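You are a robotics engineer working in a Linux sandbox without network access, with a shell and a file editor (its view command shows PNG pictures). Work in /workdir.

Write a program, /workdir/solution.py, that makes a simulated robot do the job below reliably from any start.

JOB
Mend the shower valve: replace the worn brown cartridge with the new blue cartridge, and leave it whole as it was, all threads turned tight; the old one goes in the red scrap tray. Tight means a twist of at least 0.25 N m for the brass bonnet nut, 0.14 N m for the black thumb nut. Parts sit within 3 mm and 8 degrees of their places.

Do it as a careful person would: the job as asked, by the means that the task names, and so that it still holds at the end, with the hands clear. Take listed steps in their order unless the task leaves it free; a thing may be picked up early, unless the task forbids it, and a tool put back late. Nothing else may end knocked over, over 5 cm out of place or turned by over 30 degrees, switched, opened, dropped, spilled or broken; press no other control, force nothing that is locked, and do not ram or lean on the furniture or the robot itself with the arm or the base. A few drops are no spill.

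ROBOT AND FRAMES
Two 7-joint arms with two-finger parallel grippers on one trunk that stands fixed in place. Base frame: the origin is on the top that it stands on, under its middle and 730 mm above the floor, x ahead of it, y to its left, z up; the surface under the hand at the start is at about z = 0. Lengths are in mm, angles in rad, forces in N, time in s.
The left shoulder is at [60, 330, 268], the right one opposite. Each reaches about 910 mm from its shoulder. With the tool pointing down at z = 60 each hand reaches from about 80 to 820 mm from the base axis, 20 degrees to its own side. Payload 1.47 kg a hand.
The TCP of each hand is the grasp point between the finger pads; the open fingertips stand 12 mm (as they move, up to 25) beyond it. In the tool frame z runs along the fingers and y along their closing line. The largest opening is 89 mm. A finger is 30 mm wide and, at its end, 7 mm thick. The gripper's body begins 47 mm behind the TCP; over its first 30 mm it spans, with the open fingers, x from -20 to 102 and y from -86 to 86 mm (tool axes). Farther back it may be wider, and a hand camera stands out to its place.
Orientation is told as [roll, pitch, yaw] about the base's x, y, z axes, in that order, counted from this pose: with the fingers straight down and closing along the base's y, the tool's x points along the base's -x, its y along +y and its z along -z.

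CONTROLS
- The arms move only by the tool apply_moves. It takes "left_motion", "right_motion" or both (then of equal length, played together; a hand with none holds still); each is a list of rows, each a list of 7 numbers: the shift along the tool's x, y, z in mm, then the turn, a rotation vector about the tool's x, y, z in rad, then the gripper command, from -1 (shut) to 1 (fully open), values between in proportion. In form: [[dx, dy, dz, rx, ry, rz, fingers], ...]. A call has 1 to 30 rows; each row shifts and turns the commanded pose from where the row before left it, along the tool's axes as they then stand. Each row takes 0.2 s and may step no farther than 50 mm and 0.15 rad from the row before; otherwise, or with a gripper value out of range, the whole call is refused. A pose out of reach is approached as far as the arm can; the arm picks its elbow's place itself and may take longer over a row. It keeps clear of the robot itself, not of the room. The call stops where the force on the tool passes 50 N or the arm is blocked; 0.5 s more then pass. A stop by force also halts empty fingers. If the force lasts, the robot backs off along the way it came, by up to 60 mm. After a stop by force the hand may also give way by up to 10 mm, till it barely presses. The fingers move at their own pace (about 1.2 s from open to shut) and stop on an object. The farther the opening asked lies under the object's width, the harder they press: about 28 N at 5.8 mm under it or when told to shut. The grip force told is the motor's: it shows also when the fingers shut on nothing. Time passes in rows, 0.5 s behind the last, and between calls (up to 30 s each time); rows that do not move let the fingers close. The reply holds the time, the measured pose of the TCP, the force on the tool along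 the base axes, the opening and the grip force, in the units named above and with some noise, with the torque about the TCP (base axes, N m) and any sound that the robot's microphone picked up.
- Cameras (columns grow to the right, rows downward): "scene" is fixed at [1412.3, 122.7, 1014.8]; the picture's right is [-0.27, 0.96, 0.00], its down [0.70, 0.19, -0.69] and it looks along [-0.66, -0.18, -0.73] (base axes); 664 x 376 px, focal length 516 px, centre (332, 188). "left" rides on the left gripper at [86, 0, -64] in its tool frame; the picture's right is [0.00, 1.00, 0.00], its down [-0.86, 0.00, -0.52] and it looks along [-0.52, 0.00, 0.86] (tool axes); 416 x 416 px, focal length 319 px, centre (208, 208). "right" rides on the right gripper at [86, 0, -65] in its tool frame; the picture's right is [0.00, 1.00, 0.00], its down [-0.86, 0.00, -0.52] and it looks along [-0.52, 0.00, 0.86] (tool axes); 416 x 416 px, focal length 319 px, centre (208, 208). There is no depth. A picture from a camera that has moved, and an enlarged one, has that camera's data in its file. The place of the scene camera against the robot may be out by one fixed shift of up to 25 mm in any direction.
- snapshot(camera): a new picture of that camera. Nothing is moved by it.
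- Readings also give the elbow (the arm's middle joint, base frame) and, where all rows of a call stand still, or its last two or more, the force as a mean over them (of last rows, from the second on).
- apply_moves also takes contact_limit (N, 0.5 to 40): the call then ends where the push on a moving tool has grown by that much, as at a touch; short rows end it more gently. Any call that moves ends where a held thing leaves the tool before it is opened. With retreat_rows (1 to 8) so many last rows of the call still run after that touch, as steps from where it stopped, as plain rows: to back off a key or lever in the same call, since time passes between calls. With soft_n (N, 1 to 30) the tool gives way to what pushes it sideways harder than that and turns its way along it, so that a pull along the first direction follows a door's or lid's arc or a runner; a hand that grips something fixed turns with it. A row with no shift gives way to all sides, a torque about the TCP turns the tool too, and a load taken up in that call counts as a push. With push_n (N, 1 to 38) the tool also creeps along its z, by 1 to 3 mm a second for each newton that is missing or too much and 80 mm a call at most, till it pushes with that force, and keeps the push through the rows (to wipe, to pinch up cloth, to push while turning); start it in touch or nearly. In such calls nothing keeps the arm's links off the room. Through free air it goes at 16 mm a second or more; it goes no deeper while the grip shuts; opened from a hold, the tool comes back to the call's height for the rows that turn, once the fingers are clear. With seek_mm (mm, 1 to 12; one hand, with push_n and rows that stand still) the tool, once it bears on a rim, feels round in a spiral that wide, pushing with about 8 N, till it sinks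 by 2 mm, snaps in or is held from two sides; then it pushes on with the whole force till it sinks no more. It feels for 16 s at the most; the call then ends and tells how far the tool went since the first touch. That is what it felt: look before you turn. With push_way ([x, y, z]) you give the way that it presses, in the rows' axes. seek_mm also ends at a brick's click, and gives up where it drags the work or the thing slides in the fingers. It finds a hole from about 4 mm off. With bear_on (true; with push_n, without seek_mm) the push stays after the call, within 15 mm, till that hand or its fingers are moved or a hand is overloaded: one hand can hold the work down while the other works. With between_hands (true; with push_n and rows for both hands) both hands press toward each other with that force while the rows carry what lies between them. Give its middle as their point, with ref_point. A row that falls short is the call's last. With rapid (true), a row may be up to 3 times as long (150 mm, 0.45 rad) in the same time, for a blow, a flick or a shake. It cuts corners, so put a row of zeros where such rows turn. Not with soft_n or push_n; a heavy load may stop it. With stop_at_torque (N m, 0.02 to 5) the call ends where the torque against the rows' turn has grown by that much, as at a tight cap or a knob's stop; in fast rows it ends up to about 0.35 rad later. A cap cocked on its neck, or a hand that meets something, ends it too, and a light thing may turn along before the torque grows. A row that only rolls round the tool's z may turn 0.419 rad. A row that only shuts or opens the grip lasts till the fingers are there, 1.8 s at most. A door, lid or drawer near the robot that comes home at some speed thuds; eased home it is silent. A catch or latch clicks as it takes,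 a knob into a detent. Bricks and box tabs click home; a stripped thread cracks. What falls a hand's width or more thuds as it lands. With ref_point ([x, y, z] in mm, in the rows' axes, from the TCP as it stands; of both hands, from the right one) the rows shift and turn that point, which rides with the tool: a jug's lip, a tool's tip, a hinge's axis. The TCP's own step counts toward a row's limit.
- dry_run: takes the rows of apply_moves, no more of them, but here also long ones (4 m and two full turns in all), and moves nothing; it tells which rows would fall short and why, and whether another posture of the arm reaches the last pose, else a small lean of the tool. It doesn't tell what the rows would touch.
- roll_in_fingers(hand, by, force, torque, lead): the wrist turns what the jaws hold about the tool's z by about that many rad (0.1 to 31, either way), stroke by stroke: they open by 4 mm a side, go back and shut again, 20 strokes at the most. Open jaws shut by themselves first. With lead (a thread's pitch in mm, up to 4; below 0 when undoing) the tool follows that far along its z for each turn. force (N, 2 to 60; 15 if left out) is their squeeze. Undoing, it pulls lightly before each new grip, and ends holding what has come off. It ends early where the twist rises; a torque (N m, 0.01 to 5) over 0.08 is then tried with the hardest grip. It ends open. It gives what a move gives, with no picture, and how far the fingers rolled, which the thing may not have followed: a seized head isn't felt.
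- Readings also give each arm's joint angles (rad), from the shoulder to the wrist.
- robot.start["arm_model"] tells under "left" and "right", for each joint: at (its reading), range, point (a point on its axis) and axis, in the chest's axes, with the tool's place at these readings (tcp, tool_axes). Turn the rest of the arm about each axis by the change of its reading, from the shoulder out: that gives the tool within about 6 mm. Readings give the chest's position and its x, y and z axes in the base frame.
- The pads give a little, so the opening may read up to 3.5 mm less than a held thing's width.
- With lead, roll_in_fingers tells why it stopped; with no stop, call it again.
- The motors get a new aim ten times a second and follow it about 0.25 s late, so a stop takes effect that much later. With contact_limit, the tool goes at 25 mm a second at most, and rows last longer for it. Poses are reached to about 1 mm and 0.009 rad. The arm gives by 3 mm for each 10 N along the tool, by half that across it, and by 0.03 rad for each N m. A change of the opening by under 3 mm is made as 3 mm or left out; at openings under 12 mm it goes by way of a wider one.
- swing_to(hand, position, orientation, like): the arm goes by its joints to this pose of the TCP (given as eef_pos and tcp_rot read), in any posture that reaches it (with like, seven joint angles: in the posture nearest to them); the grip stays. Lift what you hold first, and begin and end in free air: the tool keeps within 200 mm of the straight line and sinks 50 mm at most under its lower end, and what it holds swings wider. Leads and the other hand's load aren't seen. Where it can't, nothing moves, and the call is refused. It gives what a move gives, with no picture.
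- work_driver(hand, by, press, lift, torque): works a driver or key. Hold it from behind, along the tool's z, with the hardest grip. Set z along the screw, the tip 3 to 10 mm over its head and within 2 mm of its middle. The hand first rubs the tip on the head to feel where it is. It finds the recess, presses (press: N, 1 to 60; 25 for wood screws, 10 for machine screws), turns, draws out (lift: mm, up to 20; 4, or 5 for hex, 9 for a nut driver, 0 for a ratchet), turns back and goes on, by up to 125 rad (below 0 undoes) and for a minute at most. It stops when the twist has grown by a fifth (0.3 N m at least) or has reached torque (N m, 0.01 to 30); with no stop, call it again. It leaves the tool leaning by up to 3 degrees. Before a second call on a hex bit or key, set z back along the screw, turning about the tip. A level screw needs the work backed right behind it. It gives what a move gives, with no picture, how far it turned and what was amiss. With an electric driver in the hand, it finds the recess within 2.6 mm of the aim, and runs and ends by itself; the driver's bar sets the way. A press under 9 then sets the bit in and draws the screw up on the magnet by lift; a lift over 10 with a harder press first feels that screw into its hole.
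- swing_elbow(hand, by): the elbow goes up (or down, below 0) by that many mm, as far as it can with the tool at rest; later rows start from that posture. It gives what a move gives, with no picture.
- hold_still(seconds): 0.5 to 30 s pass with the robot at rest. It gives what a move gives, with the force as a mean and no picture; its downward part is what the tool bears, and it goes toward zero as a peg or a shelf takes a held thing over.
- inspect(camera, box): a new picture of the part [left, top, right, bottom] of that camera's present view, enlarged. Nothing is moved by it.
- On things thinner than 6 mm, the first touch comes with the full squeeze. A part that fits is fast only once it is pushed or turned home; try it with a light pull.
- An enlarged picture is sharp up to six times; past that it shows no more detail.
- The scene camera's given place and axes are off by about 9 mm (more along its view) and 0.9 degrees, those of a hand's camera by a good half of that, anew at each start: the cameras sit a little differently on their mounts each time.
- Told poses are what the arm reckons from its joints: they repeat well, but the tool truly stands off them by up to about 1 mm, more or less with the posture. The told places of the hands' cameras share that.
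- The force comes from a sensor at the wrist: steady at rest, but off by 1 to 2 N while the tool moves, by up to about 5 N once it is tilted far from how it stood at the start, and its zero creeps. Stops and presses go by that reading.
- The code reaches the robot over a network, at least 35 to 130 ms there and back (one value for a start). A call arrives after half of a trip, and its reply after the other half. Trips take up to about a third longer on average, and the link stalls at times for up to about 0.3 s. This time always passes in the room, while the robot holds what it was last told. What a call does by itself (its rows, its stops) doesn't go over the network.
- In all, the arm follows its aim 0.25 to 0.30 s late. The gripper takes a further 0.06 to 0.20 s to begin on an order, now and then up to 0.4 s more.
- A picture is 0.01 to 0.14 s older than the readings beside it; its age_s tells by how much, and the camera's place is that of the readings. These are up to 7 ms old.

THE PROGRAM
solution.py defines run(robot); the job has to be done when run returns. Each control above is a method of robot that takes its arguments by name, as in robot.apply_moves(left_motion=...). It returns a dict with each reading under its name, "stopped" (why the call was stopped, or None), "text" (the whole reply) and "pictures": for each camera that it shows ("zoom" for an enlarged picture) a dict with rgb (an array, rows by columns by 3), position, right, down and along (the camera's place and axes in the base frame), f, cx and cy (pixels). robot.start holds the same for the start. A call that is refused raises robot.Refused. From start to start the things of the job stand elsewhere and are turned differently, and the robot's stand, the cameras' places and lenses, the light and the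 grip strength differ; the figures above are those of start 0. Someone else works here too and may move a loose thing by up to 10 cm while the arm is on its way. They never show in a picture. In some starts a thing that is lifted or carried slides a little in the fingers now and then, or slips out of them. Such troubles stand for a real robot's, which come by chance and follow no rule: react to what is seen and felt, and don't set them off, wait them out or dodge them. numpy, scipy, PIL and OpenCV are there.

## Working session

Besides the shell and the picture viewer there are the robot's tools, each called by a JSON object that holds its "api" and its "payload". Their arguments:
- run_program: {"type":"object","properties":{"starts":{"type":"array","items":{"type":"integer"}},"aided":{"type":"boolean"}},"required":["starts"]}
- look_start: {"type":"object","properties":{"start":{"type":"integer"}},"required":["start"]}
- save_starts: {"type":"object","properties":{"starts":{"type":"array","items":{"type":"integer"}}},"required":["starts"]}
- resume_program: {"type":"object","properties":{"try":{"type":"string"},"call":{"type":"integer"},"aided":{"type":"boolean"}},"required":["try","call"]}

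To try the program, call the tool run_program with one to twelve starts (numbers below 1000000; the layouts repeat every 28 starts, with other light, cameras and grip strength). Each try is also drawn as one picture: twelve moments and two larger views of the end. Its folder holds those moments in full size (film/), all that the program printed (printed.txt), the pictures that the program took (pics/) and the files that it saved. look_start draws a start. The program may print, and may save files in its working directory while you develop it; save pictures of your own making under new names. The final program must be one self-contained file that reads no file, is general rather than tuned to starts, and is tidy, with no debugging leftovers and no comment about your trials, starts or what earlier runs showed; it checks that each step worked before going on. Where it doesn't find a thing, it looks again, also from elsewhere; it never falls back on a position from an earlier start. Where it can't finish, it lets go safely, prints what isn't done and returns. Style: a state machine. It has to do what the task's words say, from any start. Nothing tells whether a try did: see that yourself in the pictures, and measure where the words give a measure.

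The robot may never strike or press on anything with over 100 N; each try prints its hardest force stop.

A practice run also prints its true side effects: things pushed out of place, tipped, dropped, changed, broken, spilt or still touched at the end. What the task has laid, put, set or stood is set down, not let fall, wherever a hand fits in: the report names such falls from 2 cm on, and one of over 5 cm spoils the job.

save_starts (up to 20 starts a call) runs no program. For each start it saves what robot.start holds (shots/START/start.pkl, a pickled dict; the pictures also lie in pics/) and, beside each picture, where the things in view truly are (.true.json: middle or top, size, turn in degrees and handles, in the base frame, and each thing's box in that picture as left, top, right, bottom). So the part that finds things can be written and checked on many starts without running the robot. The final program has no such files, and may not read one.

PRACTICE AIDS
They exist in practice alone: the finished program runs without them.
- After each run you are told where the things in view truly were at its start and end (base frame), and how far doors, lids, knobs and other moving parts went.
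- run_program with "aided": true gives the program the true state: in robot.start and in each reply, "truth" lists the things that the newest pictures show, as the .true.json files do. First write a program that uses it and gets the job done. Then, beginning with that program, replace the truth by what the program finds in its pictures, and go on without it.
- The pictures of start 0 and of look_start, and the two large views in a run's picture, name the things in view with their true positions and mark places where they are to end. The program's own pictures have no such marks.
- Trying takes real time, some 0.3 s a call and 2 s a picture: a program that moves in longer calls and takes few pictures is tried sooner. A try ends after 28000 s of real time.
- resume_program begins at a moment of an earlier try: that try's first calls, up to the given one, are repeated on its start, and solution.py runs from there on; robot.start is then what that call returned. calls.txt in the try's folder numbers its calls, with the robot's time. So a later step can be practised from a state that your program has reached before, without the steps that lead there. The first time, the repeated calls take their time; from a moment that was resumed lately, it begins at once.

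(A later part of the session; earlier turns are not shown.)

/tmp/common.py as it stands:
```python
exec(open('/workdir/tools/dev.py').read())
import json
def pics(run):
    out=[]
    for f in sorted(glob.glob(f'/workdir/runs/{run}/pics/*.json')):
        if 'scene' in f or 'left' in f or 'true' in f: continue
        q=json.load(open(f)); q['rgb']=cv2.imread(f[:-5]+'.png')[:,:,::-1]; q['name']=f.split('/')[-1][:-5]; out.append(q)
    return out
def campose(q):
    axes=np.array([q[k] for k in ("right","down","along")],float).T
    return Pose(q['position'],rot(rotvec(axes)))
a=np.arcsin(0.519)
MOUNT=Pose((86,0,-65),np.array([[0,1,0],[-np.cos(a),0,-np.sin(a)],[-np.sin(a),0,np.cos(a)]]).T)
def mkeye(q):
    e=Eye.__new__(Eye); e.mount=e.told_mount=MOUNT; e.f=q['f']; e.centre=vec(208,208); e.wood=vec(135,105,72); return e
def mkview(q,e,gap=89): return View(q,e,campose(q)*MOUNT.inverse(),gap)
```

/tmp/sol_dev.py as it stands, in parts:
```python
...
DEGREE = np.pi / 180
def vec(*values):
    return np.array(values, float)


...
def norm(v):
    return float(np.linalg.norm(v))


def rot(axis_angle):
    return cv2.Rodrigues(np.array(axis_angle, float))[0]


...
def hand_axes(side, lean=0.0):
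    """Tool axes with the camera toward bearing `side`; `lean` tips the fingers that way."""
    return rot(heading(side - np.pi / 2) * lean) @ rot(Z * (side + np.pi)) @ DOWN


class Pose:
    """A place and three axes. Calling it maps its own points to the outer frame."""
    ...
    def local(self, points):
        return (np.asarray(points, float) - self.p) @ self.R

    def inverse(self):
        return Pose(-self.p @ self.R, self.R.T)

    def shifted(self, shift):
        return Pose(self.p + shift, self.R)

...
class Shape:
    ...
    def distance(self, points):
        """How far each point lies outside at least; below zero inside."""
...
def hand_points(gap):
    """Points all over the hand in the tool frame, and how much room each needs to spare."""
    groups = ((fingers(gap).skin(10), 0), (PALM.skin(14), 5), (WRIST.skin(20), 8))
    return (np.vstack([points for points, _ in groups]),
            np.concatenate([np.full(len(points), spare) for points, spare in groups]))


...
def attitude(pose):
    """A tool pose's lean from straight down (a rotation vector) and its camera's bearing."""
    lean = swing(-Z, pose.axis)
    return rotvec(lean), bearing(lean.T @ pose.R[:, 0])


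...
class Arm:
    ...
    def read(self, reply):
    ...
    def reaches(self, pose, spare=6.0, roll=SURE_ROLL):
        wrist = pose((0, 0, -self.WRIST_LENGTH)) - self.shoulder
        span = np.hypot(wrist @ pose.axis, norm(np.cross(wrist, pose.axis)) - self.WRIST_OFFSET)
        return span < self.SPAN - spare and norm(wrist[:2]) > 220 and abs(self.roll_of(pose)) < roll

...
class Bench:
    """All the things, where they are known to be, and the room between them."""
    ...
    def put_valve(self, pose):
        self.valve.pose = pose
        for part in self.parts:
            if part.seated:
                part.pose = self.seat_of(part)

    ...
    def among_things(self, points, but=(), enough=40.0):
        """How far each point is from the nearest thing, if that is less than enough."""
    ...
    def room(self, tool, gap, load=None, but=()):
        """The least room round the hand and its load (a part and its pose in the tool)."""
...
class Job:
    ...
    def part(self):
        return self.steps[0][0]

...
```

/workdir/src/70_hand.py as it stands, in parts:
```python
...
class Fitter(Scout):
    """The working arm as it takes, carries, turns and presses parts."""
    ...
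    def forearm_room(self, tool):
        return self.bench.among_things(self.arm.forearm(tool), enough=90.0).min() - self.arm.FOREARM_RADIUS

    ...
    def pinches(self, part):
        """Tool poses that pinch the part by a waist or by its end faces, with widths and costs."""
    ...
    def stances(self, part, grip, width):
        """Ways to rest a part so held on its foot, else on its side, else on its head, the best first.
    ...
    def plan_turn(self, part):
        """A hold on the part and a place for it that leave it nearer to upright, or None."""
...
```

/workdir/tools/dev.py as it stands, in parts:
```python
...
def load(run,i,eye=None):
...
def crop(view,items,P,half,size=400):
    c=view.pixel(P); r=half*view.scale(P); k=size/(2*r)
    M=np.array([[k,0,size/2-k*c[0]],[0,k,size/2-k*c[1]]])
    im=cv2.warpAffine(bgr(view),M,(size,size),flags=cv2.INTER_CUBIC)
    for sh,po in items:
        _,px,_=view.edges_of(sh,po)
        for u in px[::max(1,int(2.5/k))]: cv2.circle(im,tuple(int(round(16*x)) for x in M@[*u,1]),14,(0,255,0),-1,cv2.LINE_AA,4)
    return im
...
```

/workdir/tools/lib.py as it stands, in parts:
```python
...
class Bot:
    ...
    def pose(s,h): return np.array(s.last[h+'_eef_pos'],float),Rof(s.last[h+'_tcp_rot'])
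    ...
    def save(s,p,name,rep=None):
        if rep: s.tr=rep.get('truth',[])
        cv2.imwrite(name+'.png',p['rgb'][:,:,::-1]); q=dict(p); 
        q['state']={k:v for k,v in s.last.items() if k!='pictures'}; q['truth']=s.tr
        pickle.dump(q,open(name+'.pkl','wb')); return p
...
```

```bash
cd /workdir && python - <<'E'
import json,glob,numpy as np
for s in range(28):
    t=json.load(open(glob.glob(f'shots/{s}/pics/*scene*.true.json')[0]))
    t=t if isinstance(t,list) else t.get('things',t)
    d={x['name']:x for x in t}
    def g(n):
        x=d.get(n)
        if not x: return '-'
        c=x.get('centre') or x.get('top'); return f"({c[0]:.0f},{c[1]:.0f}) y{x['yaw']:.0f}"
    v=np.array(d['shower valve']['centre'][:2])
    print(s,'valve',g('shower valve'),'dL %.0f dR %.0f'%(np.linalg.norm(v-(60,330)),np.linalg.norm(v-(60,-330))),'tray',g('red scrap tray'),'leaf',g('leaflet'),'new',g('new blue cartridge'))
E
cat src/55_guess.py; cat tools/hook.py; cat runs/036_start101/printed.txt | head; ls runs/036_start101 runs/036_start101/film
```

```text
0 valve (523,-106) y45 dL 636 dR 514 tray (813,28) y45 leaf (350,67) y46 new (602,57) y79
1 valve (523,-106) y45 dL 636 dR 514 tray (813,28) y45 leaf (326,86) y44 new (605,111) y90
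2 valve (523,-106) y45 dL 636 dR 514 tray (708,125) y133 leaf (342,78) y45 new (462,-19) y-159
3 valve (453,35) y45 dL 491 dR 536 tray (623,272) y-58 leaf (227,259) y50 new (519,232) y153
4 valve (382,35) y45 dL 437 dR 487 tray (672,170) y45 leaf (245,177) y73 new (462,204) y-68
5 valve (523,-106) y45 dL 636 dR 514 tray (709,27) y-21 leaf (337,84) y46 new (592,84) y-175
6 valve (594,-106) y45 dL 689 dR 579 tray (884,28) y45 leaf (400,93) y47 new (650,97) y46
7 valve (523,-106) y45 dL 636 dR 514 tray (813,28) y45 leaf (340,77) y45 new (593,118) y57
8 valve (594,-106) y45 dL 689 dR 579 tray (884,28) y45 leaf (393,93) y45 new (557,95) y-152
9 valve (594,-106) y45 dL 689 dR 579 tray (884,28) y45 leaf (383,108) y41 new (650,70) y-47
10 valve (594,-106) y45 dL 689 dR 579 tray (884,28) y45 leaf (394,90) y46 new (622,161) y-130
11 valve (523,-106) y45 dL 636 dR 514 tray (813,28) y45 leaf (349,71) y47 new (566,63) y-51
12 valve (523,-106) y45 dL 636 dR 514 tray (813,28) y45 leaf (328,91) y44 new (583,45) y25
13 valve (523,-35) y45 dL 590 dR 549 tray (813,99) y45 leaf (345,149) y45 new (561,228) y-30
14 valve (523,-106) y45 dL 636 dR 514 tray (813,28) y45 leaf (340,77) y45 new (523,33) y147
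15 valve (523,-106) y45 dL 636 dR 514 tray (813,28) y45 leaf (340,77) y45 new (561,97) y-95
16 valve (488,-71) y45 dL 587 dR 500 tray (778,64) y45 leaf (307,122) y46 new (500,101) y81
17 valve (594,-106) y45 dL 689 dR 579 tray (884,28) y45 leaf (388,94) y43 new (571,33) y-11
18 valve (523,-106) y45 dL 636 dR 514 tray (813,28) y45 leaf (348,71) y44 new (615,116) y51
19 valve (382,35) y45 dL 437 dR 487 tray (561,151) y-31 leaf (194,221) y46 new (369,164) y53
20 valve (594,-106) y45 dL 689 dR 579 tray (884,28) y45 leaf (378,105) y43 new (660,82) y-136
21 valve (488,-71) y45 dL 587 dR 500 tray (778,64) y45 leaf (305,112) y45 new (455,49) y-126
22 valve (523,-106) y45 dL 636 dR 514 tray (813,28) y45 leaf (347,75) y46 new (449,-23) y-35
23 valve (523,-106) y45 dL 636 dR 514 tray (694,158) y79 leaf (340,77) y45 new (473,-19) y-70
24 valve (594,-106) y45 dL 689 dR 579 tray (884,28) y45 leaf (405,83) y49 new (517,-28) y89
25 valve (523,-106) y45 dL 636 dR 514 tray (813,28) y45 leaf (335,82) y39 new (585,105) y99
26 valve (523,-106) y45 dL 636 dR 514 tray (813,28) y45 leaf (340,77) y45 new (459,55) y153
27 valve (523,-106) y45 dL 636 dR 514 tray (813,28) y45 leaf (337,85) y41 new (595,94) y88
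# ---------------------------------------------------------------- finding a part however it lies

class Relief:
    """How high the board and the things on it stand, spot by spot."""

    CELL, CORNER, SIZE = 2.5, vec(-100, -900), (560, 640)

    def __init__(self, things):
        self.heights = np.zeros(self.SIZE, np.float32)
        for thing in things:
            points = thing.pose(thing.shape.bulk)
            np.maximum.at(self.heights, self.cells(points), points[:, 2])
        self.heights = cv2.erode(self.heights, np.ones((3, 3), np.uint8))

    def cells(self, points):
        cells = np.clip((points[..., :2] - self.CORNER) / self.CELL, 0, np.subtract(self.SIZE, 1)).astype(int)
        return cells[..., 0], cells[..., 1]

    def rest(self, spots, offsets):
        """The spots, each raised or lowered till the lowest of the points round it just bears."""
        heights = self.heights[self.cells(spots[:, None] + offsets)]
        return np.c_[spots[:, :2], (heights - offsets[:, 2]).max(1)]


class Guesser:
    """Tries a part in all the ways it may have come to rest, to see which the pictures show."""

    UNSEEN = 0.3                        # the likeness of a point that a picture doesn't show
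    TILTS = ((0, 1), (20, 8), (45, 12), (68, 16), (90, 30), (112, 16), (135, 12), (160, 8), (180, 1))
    PLATE_TILTS = ((0, 1), (20, 8), (45, 8), (70, 8), (180, 1))

    def __init__(self, bench, part, views):
        self.bench, self.part, self.views = bench, part, views
        self.step = part.shape.radius / 7
        self.relief = Relief([bench.board, *bench.known([part, bench.leaflet])])
        self.turns = [rot(heading(way) * tilt * DEGREE) @ bench.valve.pose.R @ rot(Z * spin)
                      for tilt, ways in (self.TILTS if part.round else self.PLATE_TILTS) for way in around(ways)
                      for spin in ([0] if part.round else around(24)[:12])]
        self.inside = [(name, piece.middle + 0.75 * (piece.skin(piece.radius / 2) - piece.middle))
                       for name, piece in part.paints]

    def look_up(self, view, name, points, *layers):
        """What one of the view's maps holds at the points."""
        def make():
            maps = view.ridges() if name == "ridges" else view.colour(name).copy()
            maps[..., view.behind_hand] = maps[..., [0, -1]] = maps[..., [0, -1], :] = self.UNSEEN
            return maps

        pixels = np.clip(np.round(view.pixel(points)), 0, np.array(view.rgb.shape[1::-1]) - 1).astype(int)
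        return view.keep(("map", name), make)[(*layers, pixels[..., 1], pixels[..., 0])]

    def likeness(self, R, middles, views):
        """How well the pictures show the part's edges and colours with its middle at each place."""
        shape, scores = self.part.shape, []
        pose = Pose(middles.mean(0) - R @ shape.middle, R)
        for view in views:
            points, ways = shape.outline(pose.local(view.camera.p), 1.5 * self.step)
            along = view.pixel(pose(points + ways)) - view.pixel(pose(points))
            facing = np.round(np.arctan2(-along[:, 0], along[:, 1]) * 8 / np.pi).astype(int) % 8
            edges = self.look_up(view, "ridges", middles[:, None] + (points - shape.middle) @ R.T, facing)
            colours = [self.look_up(view, name, middles[:, None] + (inside - shape.middle) @ R.T).mean(1)
                       for name, inside in self.inside]
            scores.append(0.7 * edges.mean(1) + 0.3 * np.mean(colours, axis=0))
        return np.mean(scores, axis=0)

    def spots(self, centre, reach):
        """The spots round the centre that have the part's colour at or next to them."""
        bench, (name, _) = self.bench, self.part.paints[0]
        spots = np.mgrid[-reach:reach:self.step, -reach:reach:self.step, :1].reshape(3, -1).T + flat(centre)
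        along, across, _ = bench.board.pose.local(spots).T
        aside, _, before = bench.leaflet.pose.local(spots + self.part.shape.radius * Z).T
        spots = spots[(np.abs(along) < 520) & (-270 < across) & (across < 400) & ((np.abs(aside) > 210) | (before > 0))]
        coloured = np.zeros(len(spots))
        for shift in shifts(1, 1):
            near = self.relief.rest(spots + 3 * self.step * shift, vec((0, 0, -10)))
            coloured = np.maximum(coloured, np.mean([self.look_up(view, name, near) for view in self.views], axis=0))
        return spots[coloured > 0.42]

    def on_guide(self, R, centre, reach):
        """The places of the part's middle if it hangs on its guide or on the cartridge's stem."""
        seat = self.bench.seat_of(self.part).p
        if R[2, 2] < 0.9 or norm(flat(seat - centre)) > reach + 10:
            return np.zeros((0, 3))
        return seat + R @ self.part.shape.middle + np.outer(np.arange(0, 158 - seat[2], 2), Z)

    def guesses(self, centre, reach):
        """Poses within reach of the centre with their likenesses, the likeliest first."""
        shape, found = self.part.shape, []
        spots = self.spots(centre, reach)
        tiles = np.round((spots - flat(centre)) / 260)
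        views = [view.shrunk(centre, 1.3 / self.step) for view in self.views]
        for R in self.turns:
            offsets = (shape.skin(3 * self.step) - shape.middle) @ R.T
            groups = [self.relief.rest(spots[(tiles == tile).all(1)], offsets) for tile in np.unique(tiles, axis=0)]
            for middles in filter(len, groups + [self.on_guide(R, centre, reach)]):
                scores = self.likeness(R, middles, views)
                for _ in range(min(3, len(middles))):
                    best = middles[scores.argmax()]
                    found.append((scores.max(), Pose(best - R @ shape.middle, R)))
                    scores[np.linalg.norm(middles - best, axis=1) < shape.radius] = 0
        return sorted(found, key=lambda guess: -guess[0])

    def places(self, centre, reach):
        """The likeliest places of the part's middle with their likenesses, well apart from each other."""
        shape, places = self.part.shape, []
        for score, pose in self.guesses(centre, reach):
            if score > 0.3 and all(norm(pose(shape.middle) - other) > shape.radius + 10 for _, other in places):
                places.append((score, pose(shape.middle)))
        return places

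    def recognise(self, centre, reach):
        """The part's exact pose from close pictures, or None."""
        part, shape, views = self.part, self.part.shape, self.views
        paint = Paintwork(part, centre, views)
        found, tried = [], []
        for _, guess in self.guesses(centre, reach)[:8]:
            pose = fit(shape, guess, views, WAYS, 1.5 * self.step)
            if any(np.abs(pose(shape.middle) + 20 * pose.axis - other).max() < 1 for other in tried):
                continue
            tried.append(pose(shape.middle) + 20 * pose.axis)
            flipped = pose.nudged(np.r_[0, 0, 0, np.pi * pose.R[:, 0]], shape.middle)
            for free in (pose, fit(shape, flipped, views, WAYS, 3)):
                excess = round(free.tilt / (np.pi / 2)) * np.pi / 2 - free.tilt
                square = free.nudged(np.r_[0, 0, 0, unit(np.cross(Z, free.axis)) * excess], shape.middle)
                for trial, favour in ((free, 1.0), (fit(shape, square, views, SHIFT_AND_TURN, 2), 1.15)):
                    if agreement(shape, trial, views) > 0.4 and paint.share(trial) > -0.2 and self.is_possible(trial):
                        edges = sum(len(view.edges_of(shape, trial)[0]) for view in views)
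                        found.append((favour * (agreement(shape, trial, views, 1.0) - 0.3) * np.sqrt(edges), trial))
        return max(found, key=lambda item: item[0], default=(0, None))[1]

    def is_possible(self, pose):
        """Whether the part can be there: not in the board, and not where something else is."""
        bench, part = self.bench, self.part
        overlap = bench.among_things(pose(part.shape.bulk[::7]), [part]) < -1
        return bench.over_floor(pose(part.skin)).min() > -3 and overlap.mean() < 0.15




# ======== DEV HOOK
import pickle as _pk, time as _tm, functools as _ft, traceback as _tb
np.set_printoptions(precision=2, suppress=True, linewidth=220)
DEV = dict(stop_after=None, drops={}, quiet=False)
_STARTS = {(354, -169, 347): 0, (356, -163, 325): 1, (458, -203, 300): 2, (550, -330, 316): 3, (550, -330, 310): 4, (339, -197, 378): 5, (328, -627, 334): 6, (458, -243, 303): 7, (401, -230, 294): 8, (330, -210, 360): 9, (353, -169, 341): 10, (395, -241, 311): 11, (348, -179, 351): 12, (434, -330, 357): 13, (377, -269, 340): 14, (349, -177, 345): 15, (434, -330, 292): 16, (355, -166, 348): 17, (356, -166, 383): 18, (434, -329, 327): 19, (337, -198, 342): 20, (434, -330, 311): 21, (399, -236, 305): 22, (360, -154, 325): 23, (350, -177, 340): 24, (395, -243, 343): 25, (418, -199, 299): 26, (336, -201, 375): 27}
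class _R:
    def __init__(s, r):
        s.r = r; s.start = r.start; s.Refused = r.Refused; s.n = 0; s.t = 0; s.truth = r.start.get('truth'); s.lean = []
        s.no = _STARTS.get(tuple(round(x) for x in r.start['right_eef_pos'])); s.plan = dict(DEV['drops'].get(s.no, {})); print('start', s.no, s.plan)
    def __getattr__(s, k):
        f = getattr(s.r, k)
        def g(**a):
            job = _G.get('job'); cut = False
            if k == 'apply_moves' and job and job.steps and job.fitter.load and job.fitter.arm.held_width and 'right_motion' in a:
                key = 13 - len(job.steps)
                if key in s.plan:
                    rows = a['right_motion']
                    if s.plan[key] < len(rows):
                        n = s.plan.pop(key); gg = 2 * (job.fitter.arm.gap + 12) / 89 - 1
                        a['right_motion'] = rows[:n] + [r[:6] + [min(gg, 1)] for r in rows[n:n + 2]]; cut = True
                    else: s.plan[key] -= len(rows)
            rep = f(**a); s.n += 1
            if cut:
                rep = dict(f(right_motion=[[0] * 6 + [-1]])); s.n += 1; rep['stopped'] = 'left'; rep['text'] += '\nINJECTED: the held thing left the tool'
            if 'truth' in rep and k in ('snapshot', 'inspect'): s.truth = rep['truth']
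            if 't' in rep: s.t = rep['t']
            if k == 'dry_run':
                if 'short' in rep['text']: print('      dry:', rep['text'][:230])
            elif 'right_eef_pos' in rep:
                ex = [x[:120] for x in rep['text'].split('\n') if not x.startswith(('left_', 'right_', 'chest', 't:')) and 'joints allow' not in x and not x.startswith(('hardest press', 'stops so far'))]
                ex = [x.replace('the force on the tool changed by as much as was asked', 'TOUCH').split('; the commanded')[0].replace('stopped in row ', 'r').replace(' (right hand)', '').replace('stopped: the twist at the wrist rose to the torque asked for', 'TIGHT') for x in ex]
                rows = a.get('right_motion', [])
                F = rep['right_wrist_force']
                if len(rows) == 1 and abs(abs(rows[0][2]) - 2.5) < .3 and not ex:
                    s.lean.append(f"{rep['right_eef_pos'][2]:.1f}:{F[2]:.0f}")
                else:
                    s.flush()
                    print(f"    #{s.n} t{s.t:.0f} {k[:5]}{len(rows)}{'c' if 'contact_limit' in a else ''}", rep['right_eef_pos'], rep['right_tcp_rot'], 'F', F, 'gap', rep['right_finger_gap'], 'J', *[f'{x:.1f}' for x in rep['right_joint angles']], 'E', _elb(rep), *ex)
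            return rep
        return g
    def flush(s):
        if s.lean: print('      lean', ' '.join(s.lean)); s.lean = []
_G = {}
def _elb(rep):
    e = vec(*rep['right_elbow']) - (60, -330, 268); R = Rotation.from_euler('xyz', rep['right_tcp_rot']).as_matrix() @ DOWN
    w = vec(*rep['right_eef_pos']) - 247 * R[:, 2] - (60, -330, 268); n = unit(np.cross(Z, w))
    return f'{e @ n:.0f}/{e[2]:.0f}'
def _fmt(x):
    if isinstance(x, Pose): return f'P{x.p} tilt{np.degrees(x.tilt):.1f}@{np.degrees(bearing(x.axis)):.0f} yaw{np.degrees(bearing(x.R[:,0])):.1f}'
    if isinstance(x, Thing): return x.name
    if isinstance(x, Hold): return f'Hold({x.tool.p} lean{np.degrees(attitude(x.tool)[0])} side{np.degrees(attitude(x.tool)[1]):.0f} w{x.width} o{x.opening} c{x.cost:.2f})'
    if isinstance(x, (tuple, list)): return '(' + ' '.join(map(_fmt, x[:4])) + ')'
    if isinstance(x, float): return f'{x:.2f}'
    if isinstance(x, View): return f'v{getattr(x, "idx", "?")}'
    if callable(x) and hasattr(x, '__name__'): return x.__name__
    if isinstance(x, Shape): return 'S'
    return str(x)
def _trace(cls, names, pre=False):
    for n in names:
        def mk(f, n):
            @_ft.wraps(f)
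            def g(self, *a, **k):
                _G['r'].flush()
                if pre:
                    print(f'== {n} [{self.part.name if self.steps else ""}] call {_G["r"].n} t{_G["r"].t:.0f} wall{_tm.time()-_G["t0"]:.0f}')
                    if _G['r'].t > DEV.get('tmax', 2100): raise SystemExit
                    if DEV['stop_after'] and DEV['stop_after'](self, n): raise SystemExit
                t = _tm.process_time(); r = f(self, *a, **k); _G['r'].flush()
                if not pre: print(f'  {n}', *map(_fmt, [x for x in a if not isinstance(x, list)]), '->', _fmt(r), f'cpu{_tm.process_time()-t:.1f}')
                return r
            return g
        setattr(cls, n, mk(getattr(cls, n), n))
_trace(Job, [n for n in ('survey take_off pick_up turn_upright put_aside park scrap check_tray fit_on check_seat back_off postpone give_up finish').split() if hasattr(Job, n)], True)
_trace(Fitter, 'tray_is_under_hand tray_is_filled stroke_and_pull spot_valve fit_tray examine confirm first_hold plan_turn place_for place_in_tray aim_at_guide'.split())
_bf = best_fit
def best_fit(shape, starts, views, ways, reach, enough=0.75):
    r = _bf(shape, starts, views, ways, reach, enough); print('    fit', _fmt(views), _fmt(r)); return r
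_fm = fit_mount
def fit_mount(shape, pose, views, eye, reach):
    r = _fm(shape, pose, views, eye, reach); print('    mount', _fmt(r), eye.mount.p, f'{agreement(shape, r, views):.2f}'); return r
_mg = Fitter.measure_grip
def _mg2(self):
    r = _mg(self); g = self.load[1]; print('  grip', g.p, 'tilt', np.degrees(g.axis[:2]), 'spin', round(np.degrees(bearing(g.R[:, 0])), 1), r); return r
Fitter.measure_grip = _mg2
_sh = Paintwork.share
def _sh2(self, pose):
    r = _sh(self, pose)
    if self.shape is TRAY: print(f'    tray share {r:.2f}')
    return r
Paintwork.share = _sh2
def _torque(job):
    f = job.fitter; arm = f.arm
    for part in job.bench.nuts:
        hold = f.first_hold(part, f.holds_along(part)); f.grasp(part, hold); f.load = None; out = []
        for k in range(22):
            rep = job.robot.r.apply_moves(right_motion=[[0, 0, 0, 0, 0, -0.02, -1]]); out.append(rep['right_moment'][2])
        print('BREAKAWAY', out); arm.read(rep); arm.aim = arm.pose; arm.set_fingers(40); arm.play(line(arm.aim, arm.aim.shifted(60 * Z)))
_vw = Scout.view
def _vw2(self, point=None, half=None, past_load=True):
    v = _vw(self, point, half, past_load); v.idx = _G['i'] = _G.get('i', -1) + 1
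    cv2.imwrite(f'v{v.idx:03d}.png', v.rgb[:, :, ::-1].astype(np.uint8))
    P = lambda p: None if p is None else (p.p, p.R)
    b = self.bench; things = [b.board, b.valve, b.leaflet, b.tray, *b.parts]
    _pk.dump(dict(f=v.f, cx=v.centre[0] + .5, cy=v.centre[1] + .5, tool=P(v.tool), gap=v.gap, mount=P(self.eye.mount), wood=self.eye.wood, front=self.front,
                  load=self.load and (b.parts.index(self.load[0]), P(self.load[1])), past=past_load, poses=[P(t.pose) for t in things], seated=[p.seated for p in b.parts],
                  truth=_G['r'].truth), open(f'v{v.idx:03d}.pkl', 'wb'))
    if _G['r'].truth and not DEV['quiet']:
        print(f'    v{v.idx} T', '; '.join(f"{t['name'].split()[-2][:5]}{t['name'].split()[-1][:3]} {t.get('centre', t.get('top'))} {t.get('tilt', '')}" for t in _G['r'].truth if ' ' in t['name'] and 'board' not in t['name']).replace('.0', ''))
    return v
Scout.view = _vw2
_pl = Guesser.places
def _pl2(self, centre, reach):
    t = _tm.process_time(); r = _pl(self, centre, reach); print('  places', *[np.round(p) for p in r[:5]], len(r), f'cpu{_tm.process_time()-t:.1f}'); return r
Guesser.places = _pl2
_rif = Arm.roll_in_fingers
def _rif2(self, **how):
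    if not DEV.get('fast') or how['by'] > 0: return _rif(self, **how)
    left = -how['by']; done = 0; self.held_width = None; wide = self.gap + (8 if self.opening == 0 else 0)
    def turn(a, dz):
        n = int(np.ceil(abs(a) / 0.4)); return [Pose(self.aim.p + Z * dz * k / n, rot(Z * a * k / n) @ self.aim.R) for k in range(1, n + 1)]
    while left > 0.3:
        a = min(5.4, left); self.set_fingers(wide); self.play(turn(self.joints[6] - 2.7 + 1e-3, 0)); self.set_fingers(0); self.relax()
        self.play(turn(a, -how['lead'] * a / 2 / np.pi)); self.relax(); left -= a; done += a
    self.set_fingers(wide); return done
Arm.roll_in_fingers = _rif2
def _gym(job, name):
    r = _G['r']; f = job.fitter; plan = DEV['gym'].get(r.no)
    if not plan or not f.load or job.part is not _G['gympart']: return
    if 'rng' not in _G: _G['rng'] = np.random.default_rng(DEV.get('seed', 0) * 100 + r.no); _G['left'] = plan[1]
    else: print(f'GYM recovered t{r.t:.0f} setbacks {job.setbacks} turns {job.turns}')
    if _G['left'] == 0: raise SystemExit
    _G['left'] -= 1; rng = _G['rng']; job.setbacks = job.turns = 0; f.failed.clear(); part, grip = f.load; valve = job.bench.valve.pose
    for _ in range(200):
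        kind = rng.choice(list(plan[2]) if len(plan) > 2 else ['e', 'b', 'c', 'l'])
        top = (158 if job.bench.old.seated or job.bench.new.seated else 140) + 3
        lean = 0
        if kind == 'c': foot = valve((part.seat[0] + rng.normal() * 10, rng.normal() * 10, top))
        elif kind == 'e': foot = valve((-rng.uniform(60, 130), rng.uniform(-30, 60), top))
        elif kind == 'b': foot = valve((-rng.uniform(130, 260), rng.uniform(-60, 70), rng.uniform(60, 170)))
        else: foot = valve((-rng.uniform(150, 280), rng.uniform(-90, 40), rng.uniform(50, 90))); lean = rng.uniform(0.7, 1.05)
        R = hand_axes(rng.uniform(-3.1, 3.1) if lean else f.front, lean); tool = Pose(foot - R @ grip.p, R)
        if f.arm.reaches(tool) and norm(flat(tool((0, 0, -247)) - f.arm.shoulder)) > 300 and job.bench.room(tool, 70, f.load) > 2 and job.bench.headroom(tool, 70) > 5 and f.arm.could_follow(f.route(tool)): break
    f.travel(tool); print(f'GYM drop {part.name} kind {kind} at', np.round(foot), f'lean {lean:.2f} t{r.t:.0f}')
    f.arm.set_fingers(f.arm.gap + 14); f.arm.play([f.arm.aim] * 3)
    raise Dropped('gym')
for _n in ('park', 'scrap', 'fit_on'):
    def _mk(f, n):
        @_ft.wraps(f)
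        def g(self):
            if 'gym' in DEV: _gym(self, n)
            return f(self)
        return g
    setattr(Job, _n, _mk(getattr(Job, _n), _n))
def run(robot):
    _G.clear(); _G['r'] = r = _R(robot); _G['t0'] = _tm.time()
    try:
        _G['job'] = job = Job(r)
        if 'setup' in DEV: DEV['setup'](job)
        if 'gym' in DEV and r.no in DEV['gym']:
            k = DEV['gym'][r.no][0]; _G['gympart'] = job.steps[k][0]
            if k == 6: job.steps = [(job.bench.new, job.park)]
        job.run()
        if 'after' in DEV and not job.steps: DEV['after'](job)
    except SystemExit: pass
    except Exception: print(_tb.format_exc())
    r.flush(); print('.' * 2100); print('END calls', r.n, 't', r.t, 'wall', round(_tm.time() - _G['t0']), 'cpu', round(_tm.process_time()))
scrap, worn cartridge: it slipped out of the fingers
pick_up, worn cartridge: it is not to be seen
turn_upright, worn cartridge: the hand cannot get at it
turn_upright, worn cartridge: the hand cannot get at it
turn_upright, worn cartridge: the hand cannot get at it
turn_upright, worn cartridge: the hand cannot get at it
turn_upright, worn cartridge: the hand cannot get at it
turn_upright, worn cartridge: the hand cannot get at it
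turn_upright, worn cartridge: the hand cannot get at it
turn_upright, worn cartridge: the hand cannot get at it
runs/036_start101:
calls.txt
film
film.png
pics
printed.txt
solution.py

runs/036_start101/film:
00_0s.png
01_36s.png
02_76s.png
03_97s.png
04_160s.png
05_272s.png
06_394s.png
07_558s.png
08_789s.png
09_929s.png
10_1096s.png
11_1239s.png
```

View /workdir/runs/039_start108/film.png

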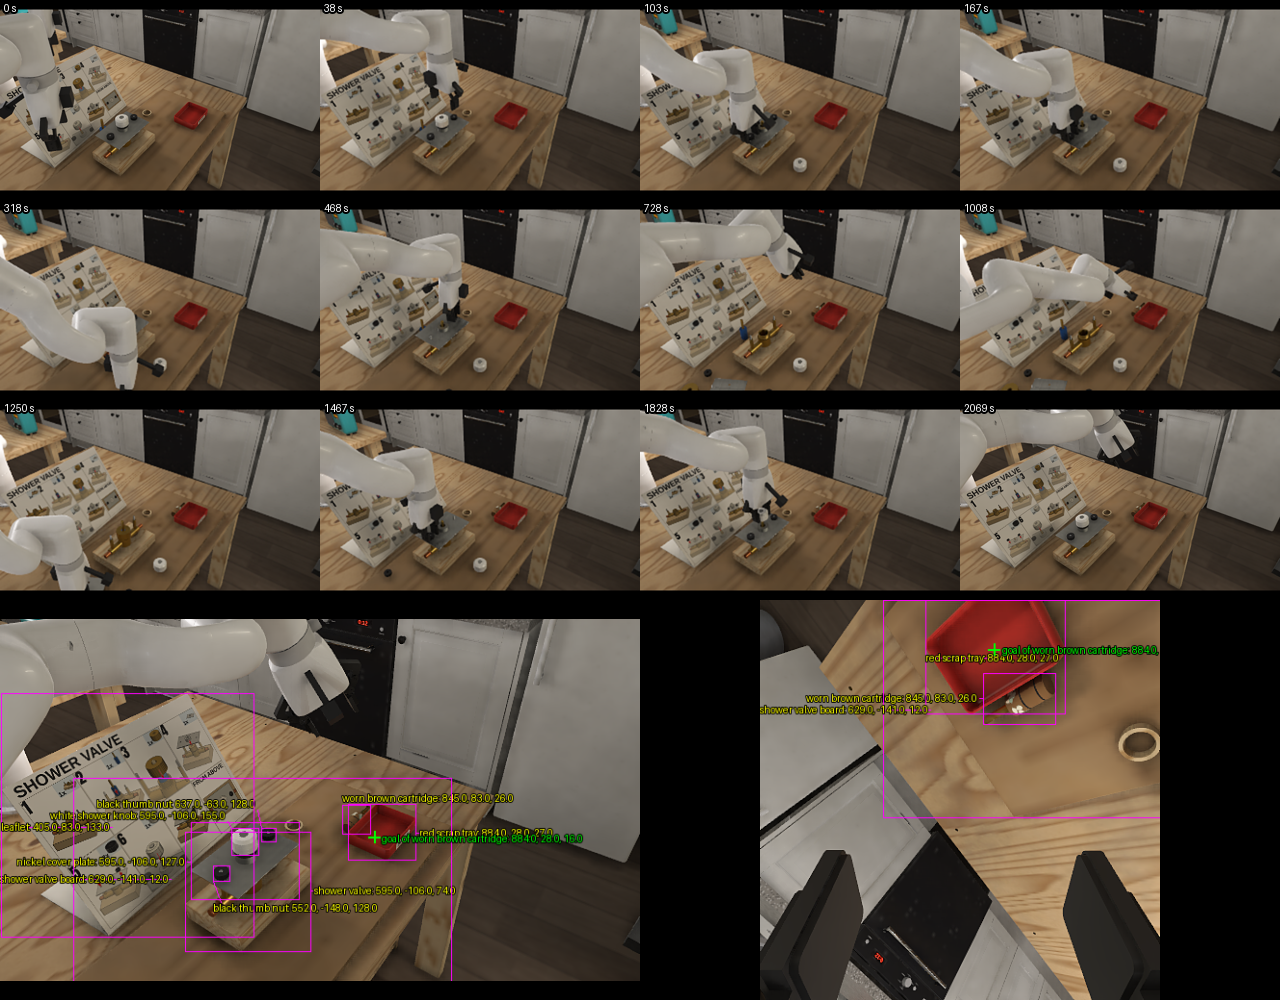

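```bash
cd /workdir && grep -h -E "slipped" runs/0{29,30,31,35,36,37,39}_*/printed.txt | sort | uniq -c; grep -l -E "worn cartridge: it slipped" runs/0{29,30,31,35,36,37,39}_*/printed.txt; sed -n 1,158p src/20_shape.py | sed -n 110,158p; cat src/10_geom.py | sed -n 1,109p
```

```text
      1 back_off, worn cartridge: it slipped out of the fingers
      5 fit_on, black thumb nut: it slipped out of the fingers
      1 fit_on, brass bonnet nut: it slipped out of the fingers
      5 fit_on, cover plate: it slipped out of the fingers
      1 fit_on, knob: it slipped out of the fingers
      1 fit_on, new cartridge: it slipped out of the fingers
      5 park, black thumb nut: it slipped out of the fingers
      3 park, brass bonnet nut: it slipped out of the fingers
      2 park, cover plate: it slipped out of the fingers
      1 park, knob: it slipped out of the fingers
      1 scrap, worn cartridge: it slipped out of the fingers
      1 take_off, brass bonnet nut: it slipped out of the fingers
runs/036_start101/printed.txt
runs/039_start108/printed.txt
    """A round part from its walls (low z, high z, low radius, high radius, bore radius)."""
    edges = {(z, r) for z0, z1, r0, r1, _ in walls for z, r in ((z0, r0), (z1, r1))}
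    return Shape([(0, 0, *w) for w in walls], rims=[(0, 0, *e) for e in sorted(edges | set(rims))])


def rectangle(half_x, half_y, z):
    corners = [(half_x * a, half_y * b, z) for a, b in ((1, 1), (-1, 1), (-1, -1), (1, -1))]
    return list(zip(corners, corners[1:] + corners[:1]))


def slab(half_x, half_y, low, high):
    return Shape(boxes=[((-half_x, -half_y, low), (half_x, half_y, high))],
                 lines=rectangle(half_x, half_y, high))


# ---------------------------------------------------------------- the hand

WIDE_OPEN = 89.0
PALM = Shape(boxes=[((20, -24, -100), (102, 24, -47)), ((-20, -30, -77), (20, 30, -47)),
                    ((-38, -55, -160), (38, 55, -77))])
WRIST = turned_part((-297, -268, 97, 126, 0), (-268, -226, 126, 126, 0), (-226, -197, 126, 97, 0),
                    (-197, -160, 50, 50, 0))        # whichever way it is bent


def finger_reach(gap):
    """How far the fingertips stand beyond the TCP at this opening."""
    return float(np.interp(gap, [0, 10, 25, 35, 50, 70, 89], [24.8, 25.4, 25.3, 24.9, 23.3, 18.8, 12.5]))


@lru_cache(None)
def fingers(gap):
    """The fingers and their links in the tool frame."""
    tip, boxes = finger_reach(gap), []
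    for side in (-1, 1):
        for half, y0, y1, z0, z1 in ((15, 0, 7, -38, 0), (12, 6, 14, -45, -15), (15, 4, 22, -54, -38),
                                     (15, 8, 41, -85, -52)):
            y = sorted((side * (gap / 2 + y0), side * (gap / 2 + y1)))
            boxes.append(((-half, y[0], tip + z0), (half, y[1], tip + z1)))
    return Shape(boxes=boxes)


@lru_cache(None)
def hand_points(gap):
    """Points all over the hand in the tool frame, and how much room each needs to spare."""
    groups = ((fingers(gap).skin(10), 0), (PALM.skin(14), 5), (WRIST.skin(20), 8))
    return (np.vstack([points for points, _ in groups]),
            np.concatenate([np.full(len(points), spare) for points, spare in groups]))


# ---------------------------------------------------------------- geometry

X, Y, Z = np.eye(3)
DOWN = np.diag([-1.0, 1.0, -1.0])       # tool axes at roll = pitch = yaw = 0
DEGREE = np.pi / 180


def vec(*values):
    return np.array(values, float)


def unit(v):
    return v / (np.linalg.norm(v, axis=-1, keepdims=True) + 1e-12)


def norm(v):
    return float(np.linalg.norm(v))


def rot(axis_angle):
    return cv2.Rodrigues(np.array(axis_angle, float))[0]


def rotvec(R):
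    return Rotation.from_matrix(R).as_rotvec()


def wrap(angle):
    return (angle + np.pi) % (2 * np.pi) - np.pi


def bearing(v):
    return float(np.arctan2(v[1], v[0]))


def heading(angle):
    return vec(np.cos(angle), np.sin(angle), 0)


def flat(v):
    return vec(v[0], v[1], 0)


def around(count):
    return np.arange(count) * 2 * np.pi / count


def shifts(farthest, step):
    """A grid of level shifts, the shortest first."""
    steps = np.arange(-farthest, farthest + 1, step)
    return sorted((vec(x, y, 0) for x in steps for y in steps), key=norm)


def angle_between(a, b):
    return float(np.arctan2(norm(np.cross(a, b)), np.dot(a, b)))


def swing(a, b):
    """The least rotation that takes direction a to direction b."""
    axis = np.cross(a, b)
    if norm(axis) < 1e-9:
        axis = np.cross(a, X if abs(a[0]) < 0.9 else Y)
    return rot(unit(axis) * angle_between(a, b))


def hand_axes(side, lean=0.0):
    """Tool axes with the camera toward bearing `side`; `lean` tips the fingers that way."""
    return rot(heading(side - np.pi / 2) * lean) @ rot(Z * (side + np.pi)) @ DOWN


class Pose:
    """A place and three axes. Calling it maps its own points to the outer frame."""

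    def __init__(self, p, R=None):
        self.p = np.array(p, float)
        self.R = np.eye(3) if R is None else np.array(R, float)

    def __call__(self, points):
        return np.asarray(points, float) @ self.R.T + self.p

    def __mul__(self, other):
        return Pose(self(other.p), self.R @ other.R)

    def local(self, points):
        return (np.asarray(points, float) - self.p) @ self.R

    def inverse(self):
        return Pose(-self.p @ self.R, self.R.T)

    def shifted(self, shift):
        return Pose(self.p + shift, self.R)

    def raised_to(self, z):
        return self.shifted(Z * max(0.0, z - self.p[2]))

    def nudged(self, twist, pivot=(0, 0, 0)):
        """Shifted by twist[:3] and turned by twist[3:] about one of its own points."""
        R = rot(twist[3:]) @ self.R
        return Pose(self(pivot) + twist[:3] - R @ pivot, R)

    @property
    def axis(self):
        return self.R[:, 2]

    @property
    def tilt(self):
        return angle_between(self.axis, Z)
```

```bash
cd /workdir && python - <<'E'
from PIL import Image
im=Image.open('runs/036_start101/film.png'); print(im.size); im.crop((0,600,1280,1000)).save('out/b.png')
E
```

```text
(1280, 1000)
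```

View /workdir/out/b.png

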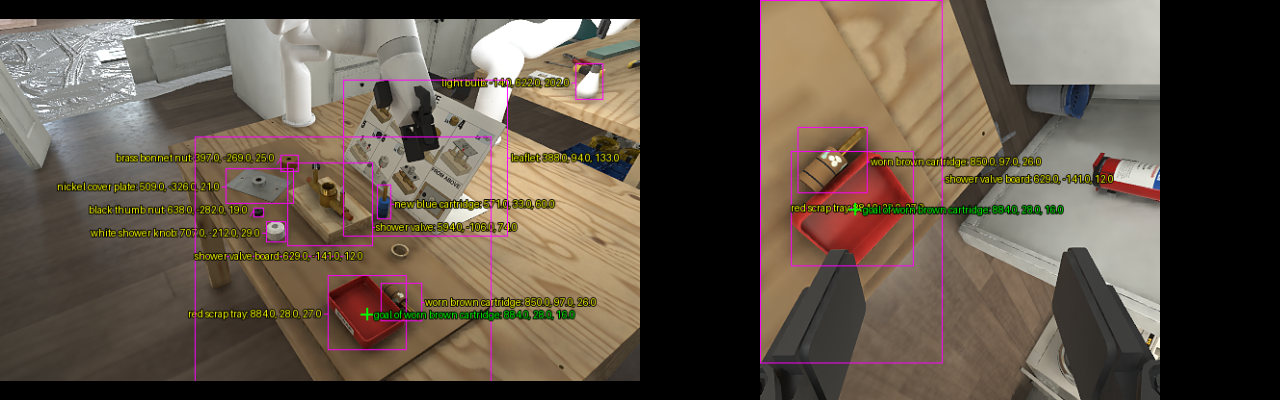

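```bash
cd /workdir && cat > /tmp/far.py <<'E'
exec(open('/tmp/common.py').read())
class FA(Arm):
    def __init__(s): s.shoulder=vec(60,-330,268); s.aim=s.pose=Pose((600,-100,300),hand_axes(0)); s.gap=s.opening=40; s.joints=[0]*7
    def could_follow(s,p): return True
def scene(valve=(594,-106),tray=(884,28),tyaw=45):
    b=Bench(); R=rot(Z*45*DEGREE); b.put_valve(Pose((*valve,0),R)); b.board.pose=b.valve.pose
    b.tray.pose=Pose((*tray,12),rot(Z*tyaw*DEGREE)); b.leaflet.pose=b.valve.pose*Pose((0,200,5),rot(X*60*DEGREE))
    for p in b.parts: p.seated=False; p.pose=None
    bare=np.ones(b.GRID.shape[:2],bool); bare[[0,-1]]=bare[:,[0,-1]]=False
    pts=b.board.pose(b.GRID.reshape(-1,3)); bare&=(b.among_things(pts+5*Z)>3).reshape(bare.shape)
    b.bare=5*cv2.distanceTransform(bare.astype(np.uint8),cv2.DIST_L2,5)
    f=Fitter.__new__(Fitter); f.arm=FA(); f.bench=b; f.front=-45*DEGREE; f.load=None; f.failed=[]; f.in_vain=[]; f.eye=mkeye(dict(f=319))
    return f,b
def lay(part,c,yaw):
    R=rot(Z*yaw*DEGREE)@rot(Y*np.pi/2); part.pose=Pose(vec(*c)-R@part.shape.middle,R)
E
cat > /tmp/t1.py <<'E'
exec(open('/tmp/far.py').read())
for r,n in (('039_start108','273_zoom'),):
    q=[p for p in pics(r) if p['name']==n][0]; t=campose(q)*MOUNT.inverse(); print('tool',t.p,t.axis,'foot',t((0,0,88)))
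for c,yaw in (((845,83,26),47),((850,97,26),55)):
    f,b=scene(); lay(b.old,c,yaw); part=b.old
    P=list(f.pinches(part)); print(len(P),'pinches', f.plan_turn(part))
    for tool,w,cost in P[:400:max(1,len(P)//14)]:
        arm=f.arm
        shut = part.pose.local(tool(hand_points(w + 3)[0]))
        print(tool.p,np.degrees(attitude(tool)[0]),round(np.degrees(attitude(tool)[1])),w,'up',arm.reaches(tool.shifted(60*Z),roll=arm.MOST_ROLL),'fore %.0f'%f.forearm_room(tool),'room %.1f %.1f'%(b.room(tool,w+15,but=[part]),b.room(tool,w+7,but=[part])),'shut %.1f'%part.shape.distance(shut).min(), len(f.stances(part,tool.inverse()*part.pose,w)))
E
python /tmp/t1.py
```

```text
tool [730.98 -14.5  279.17] [ 0.46  0.2  -0.86] foot [771.78   3.02 203.19]
10 pinches None
[824.45  60.96  40.77] [ 40.22 -37.51   0.  ] 47 28 up True fore -42 room -8.6 -8.6 shut 1.5 6
[822.22  58.57  43.06] [ 40.22 -37.51   0.  ] 47 28 up True fore -39 room -6.5 -6.5 shut 1.6 6
[829.2   66.06  42.  ] [ 40.22 -37.51   0.  ] 47 28 up True fore -47 room -7.3 -7.3 shut 1.5 6
[826.41  63.06  44.86] [ 40.22 -37.51   0.  ] 47 28 up True fore -44 room -7.2 -7.2 shut 1.6 6
[824.17  60.66  47.16] [ 40.22 -37.51   0.  ] 47 28 up True fore -41 room -9.1 -9.1 shut 1.5 6
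[820.34  56.55  40.39] [ 47.54 -44.33   0.  ] 47 28 up True fore -33 room -26.9 -26.9 shut 1.5 5
[827.34  64.07  41.12] [ 47.54 -44.33   0.  ] 47 28 up True fore -37 room -26.4 -26.4 shut 1.5 5
[824.25  60.75  43.23] [ 47.54 -44.33   0.  ] 47 28 up True fore -33 room -26.8 -26.8 shut 1.5 5
[821.78  58.1   44.92] [ 47.54 -44.33   0.  ] 47 28 up True fore -31 room -25.6 -25.6 shut 1.6 5
[821.09  68.8   47.38] [ 22.77 -42.68   0.  ] 55 28 up True fore -22 room -7.7 -7.7 shut 1.5 6
0 pinches None
```

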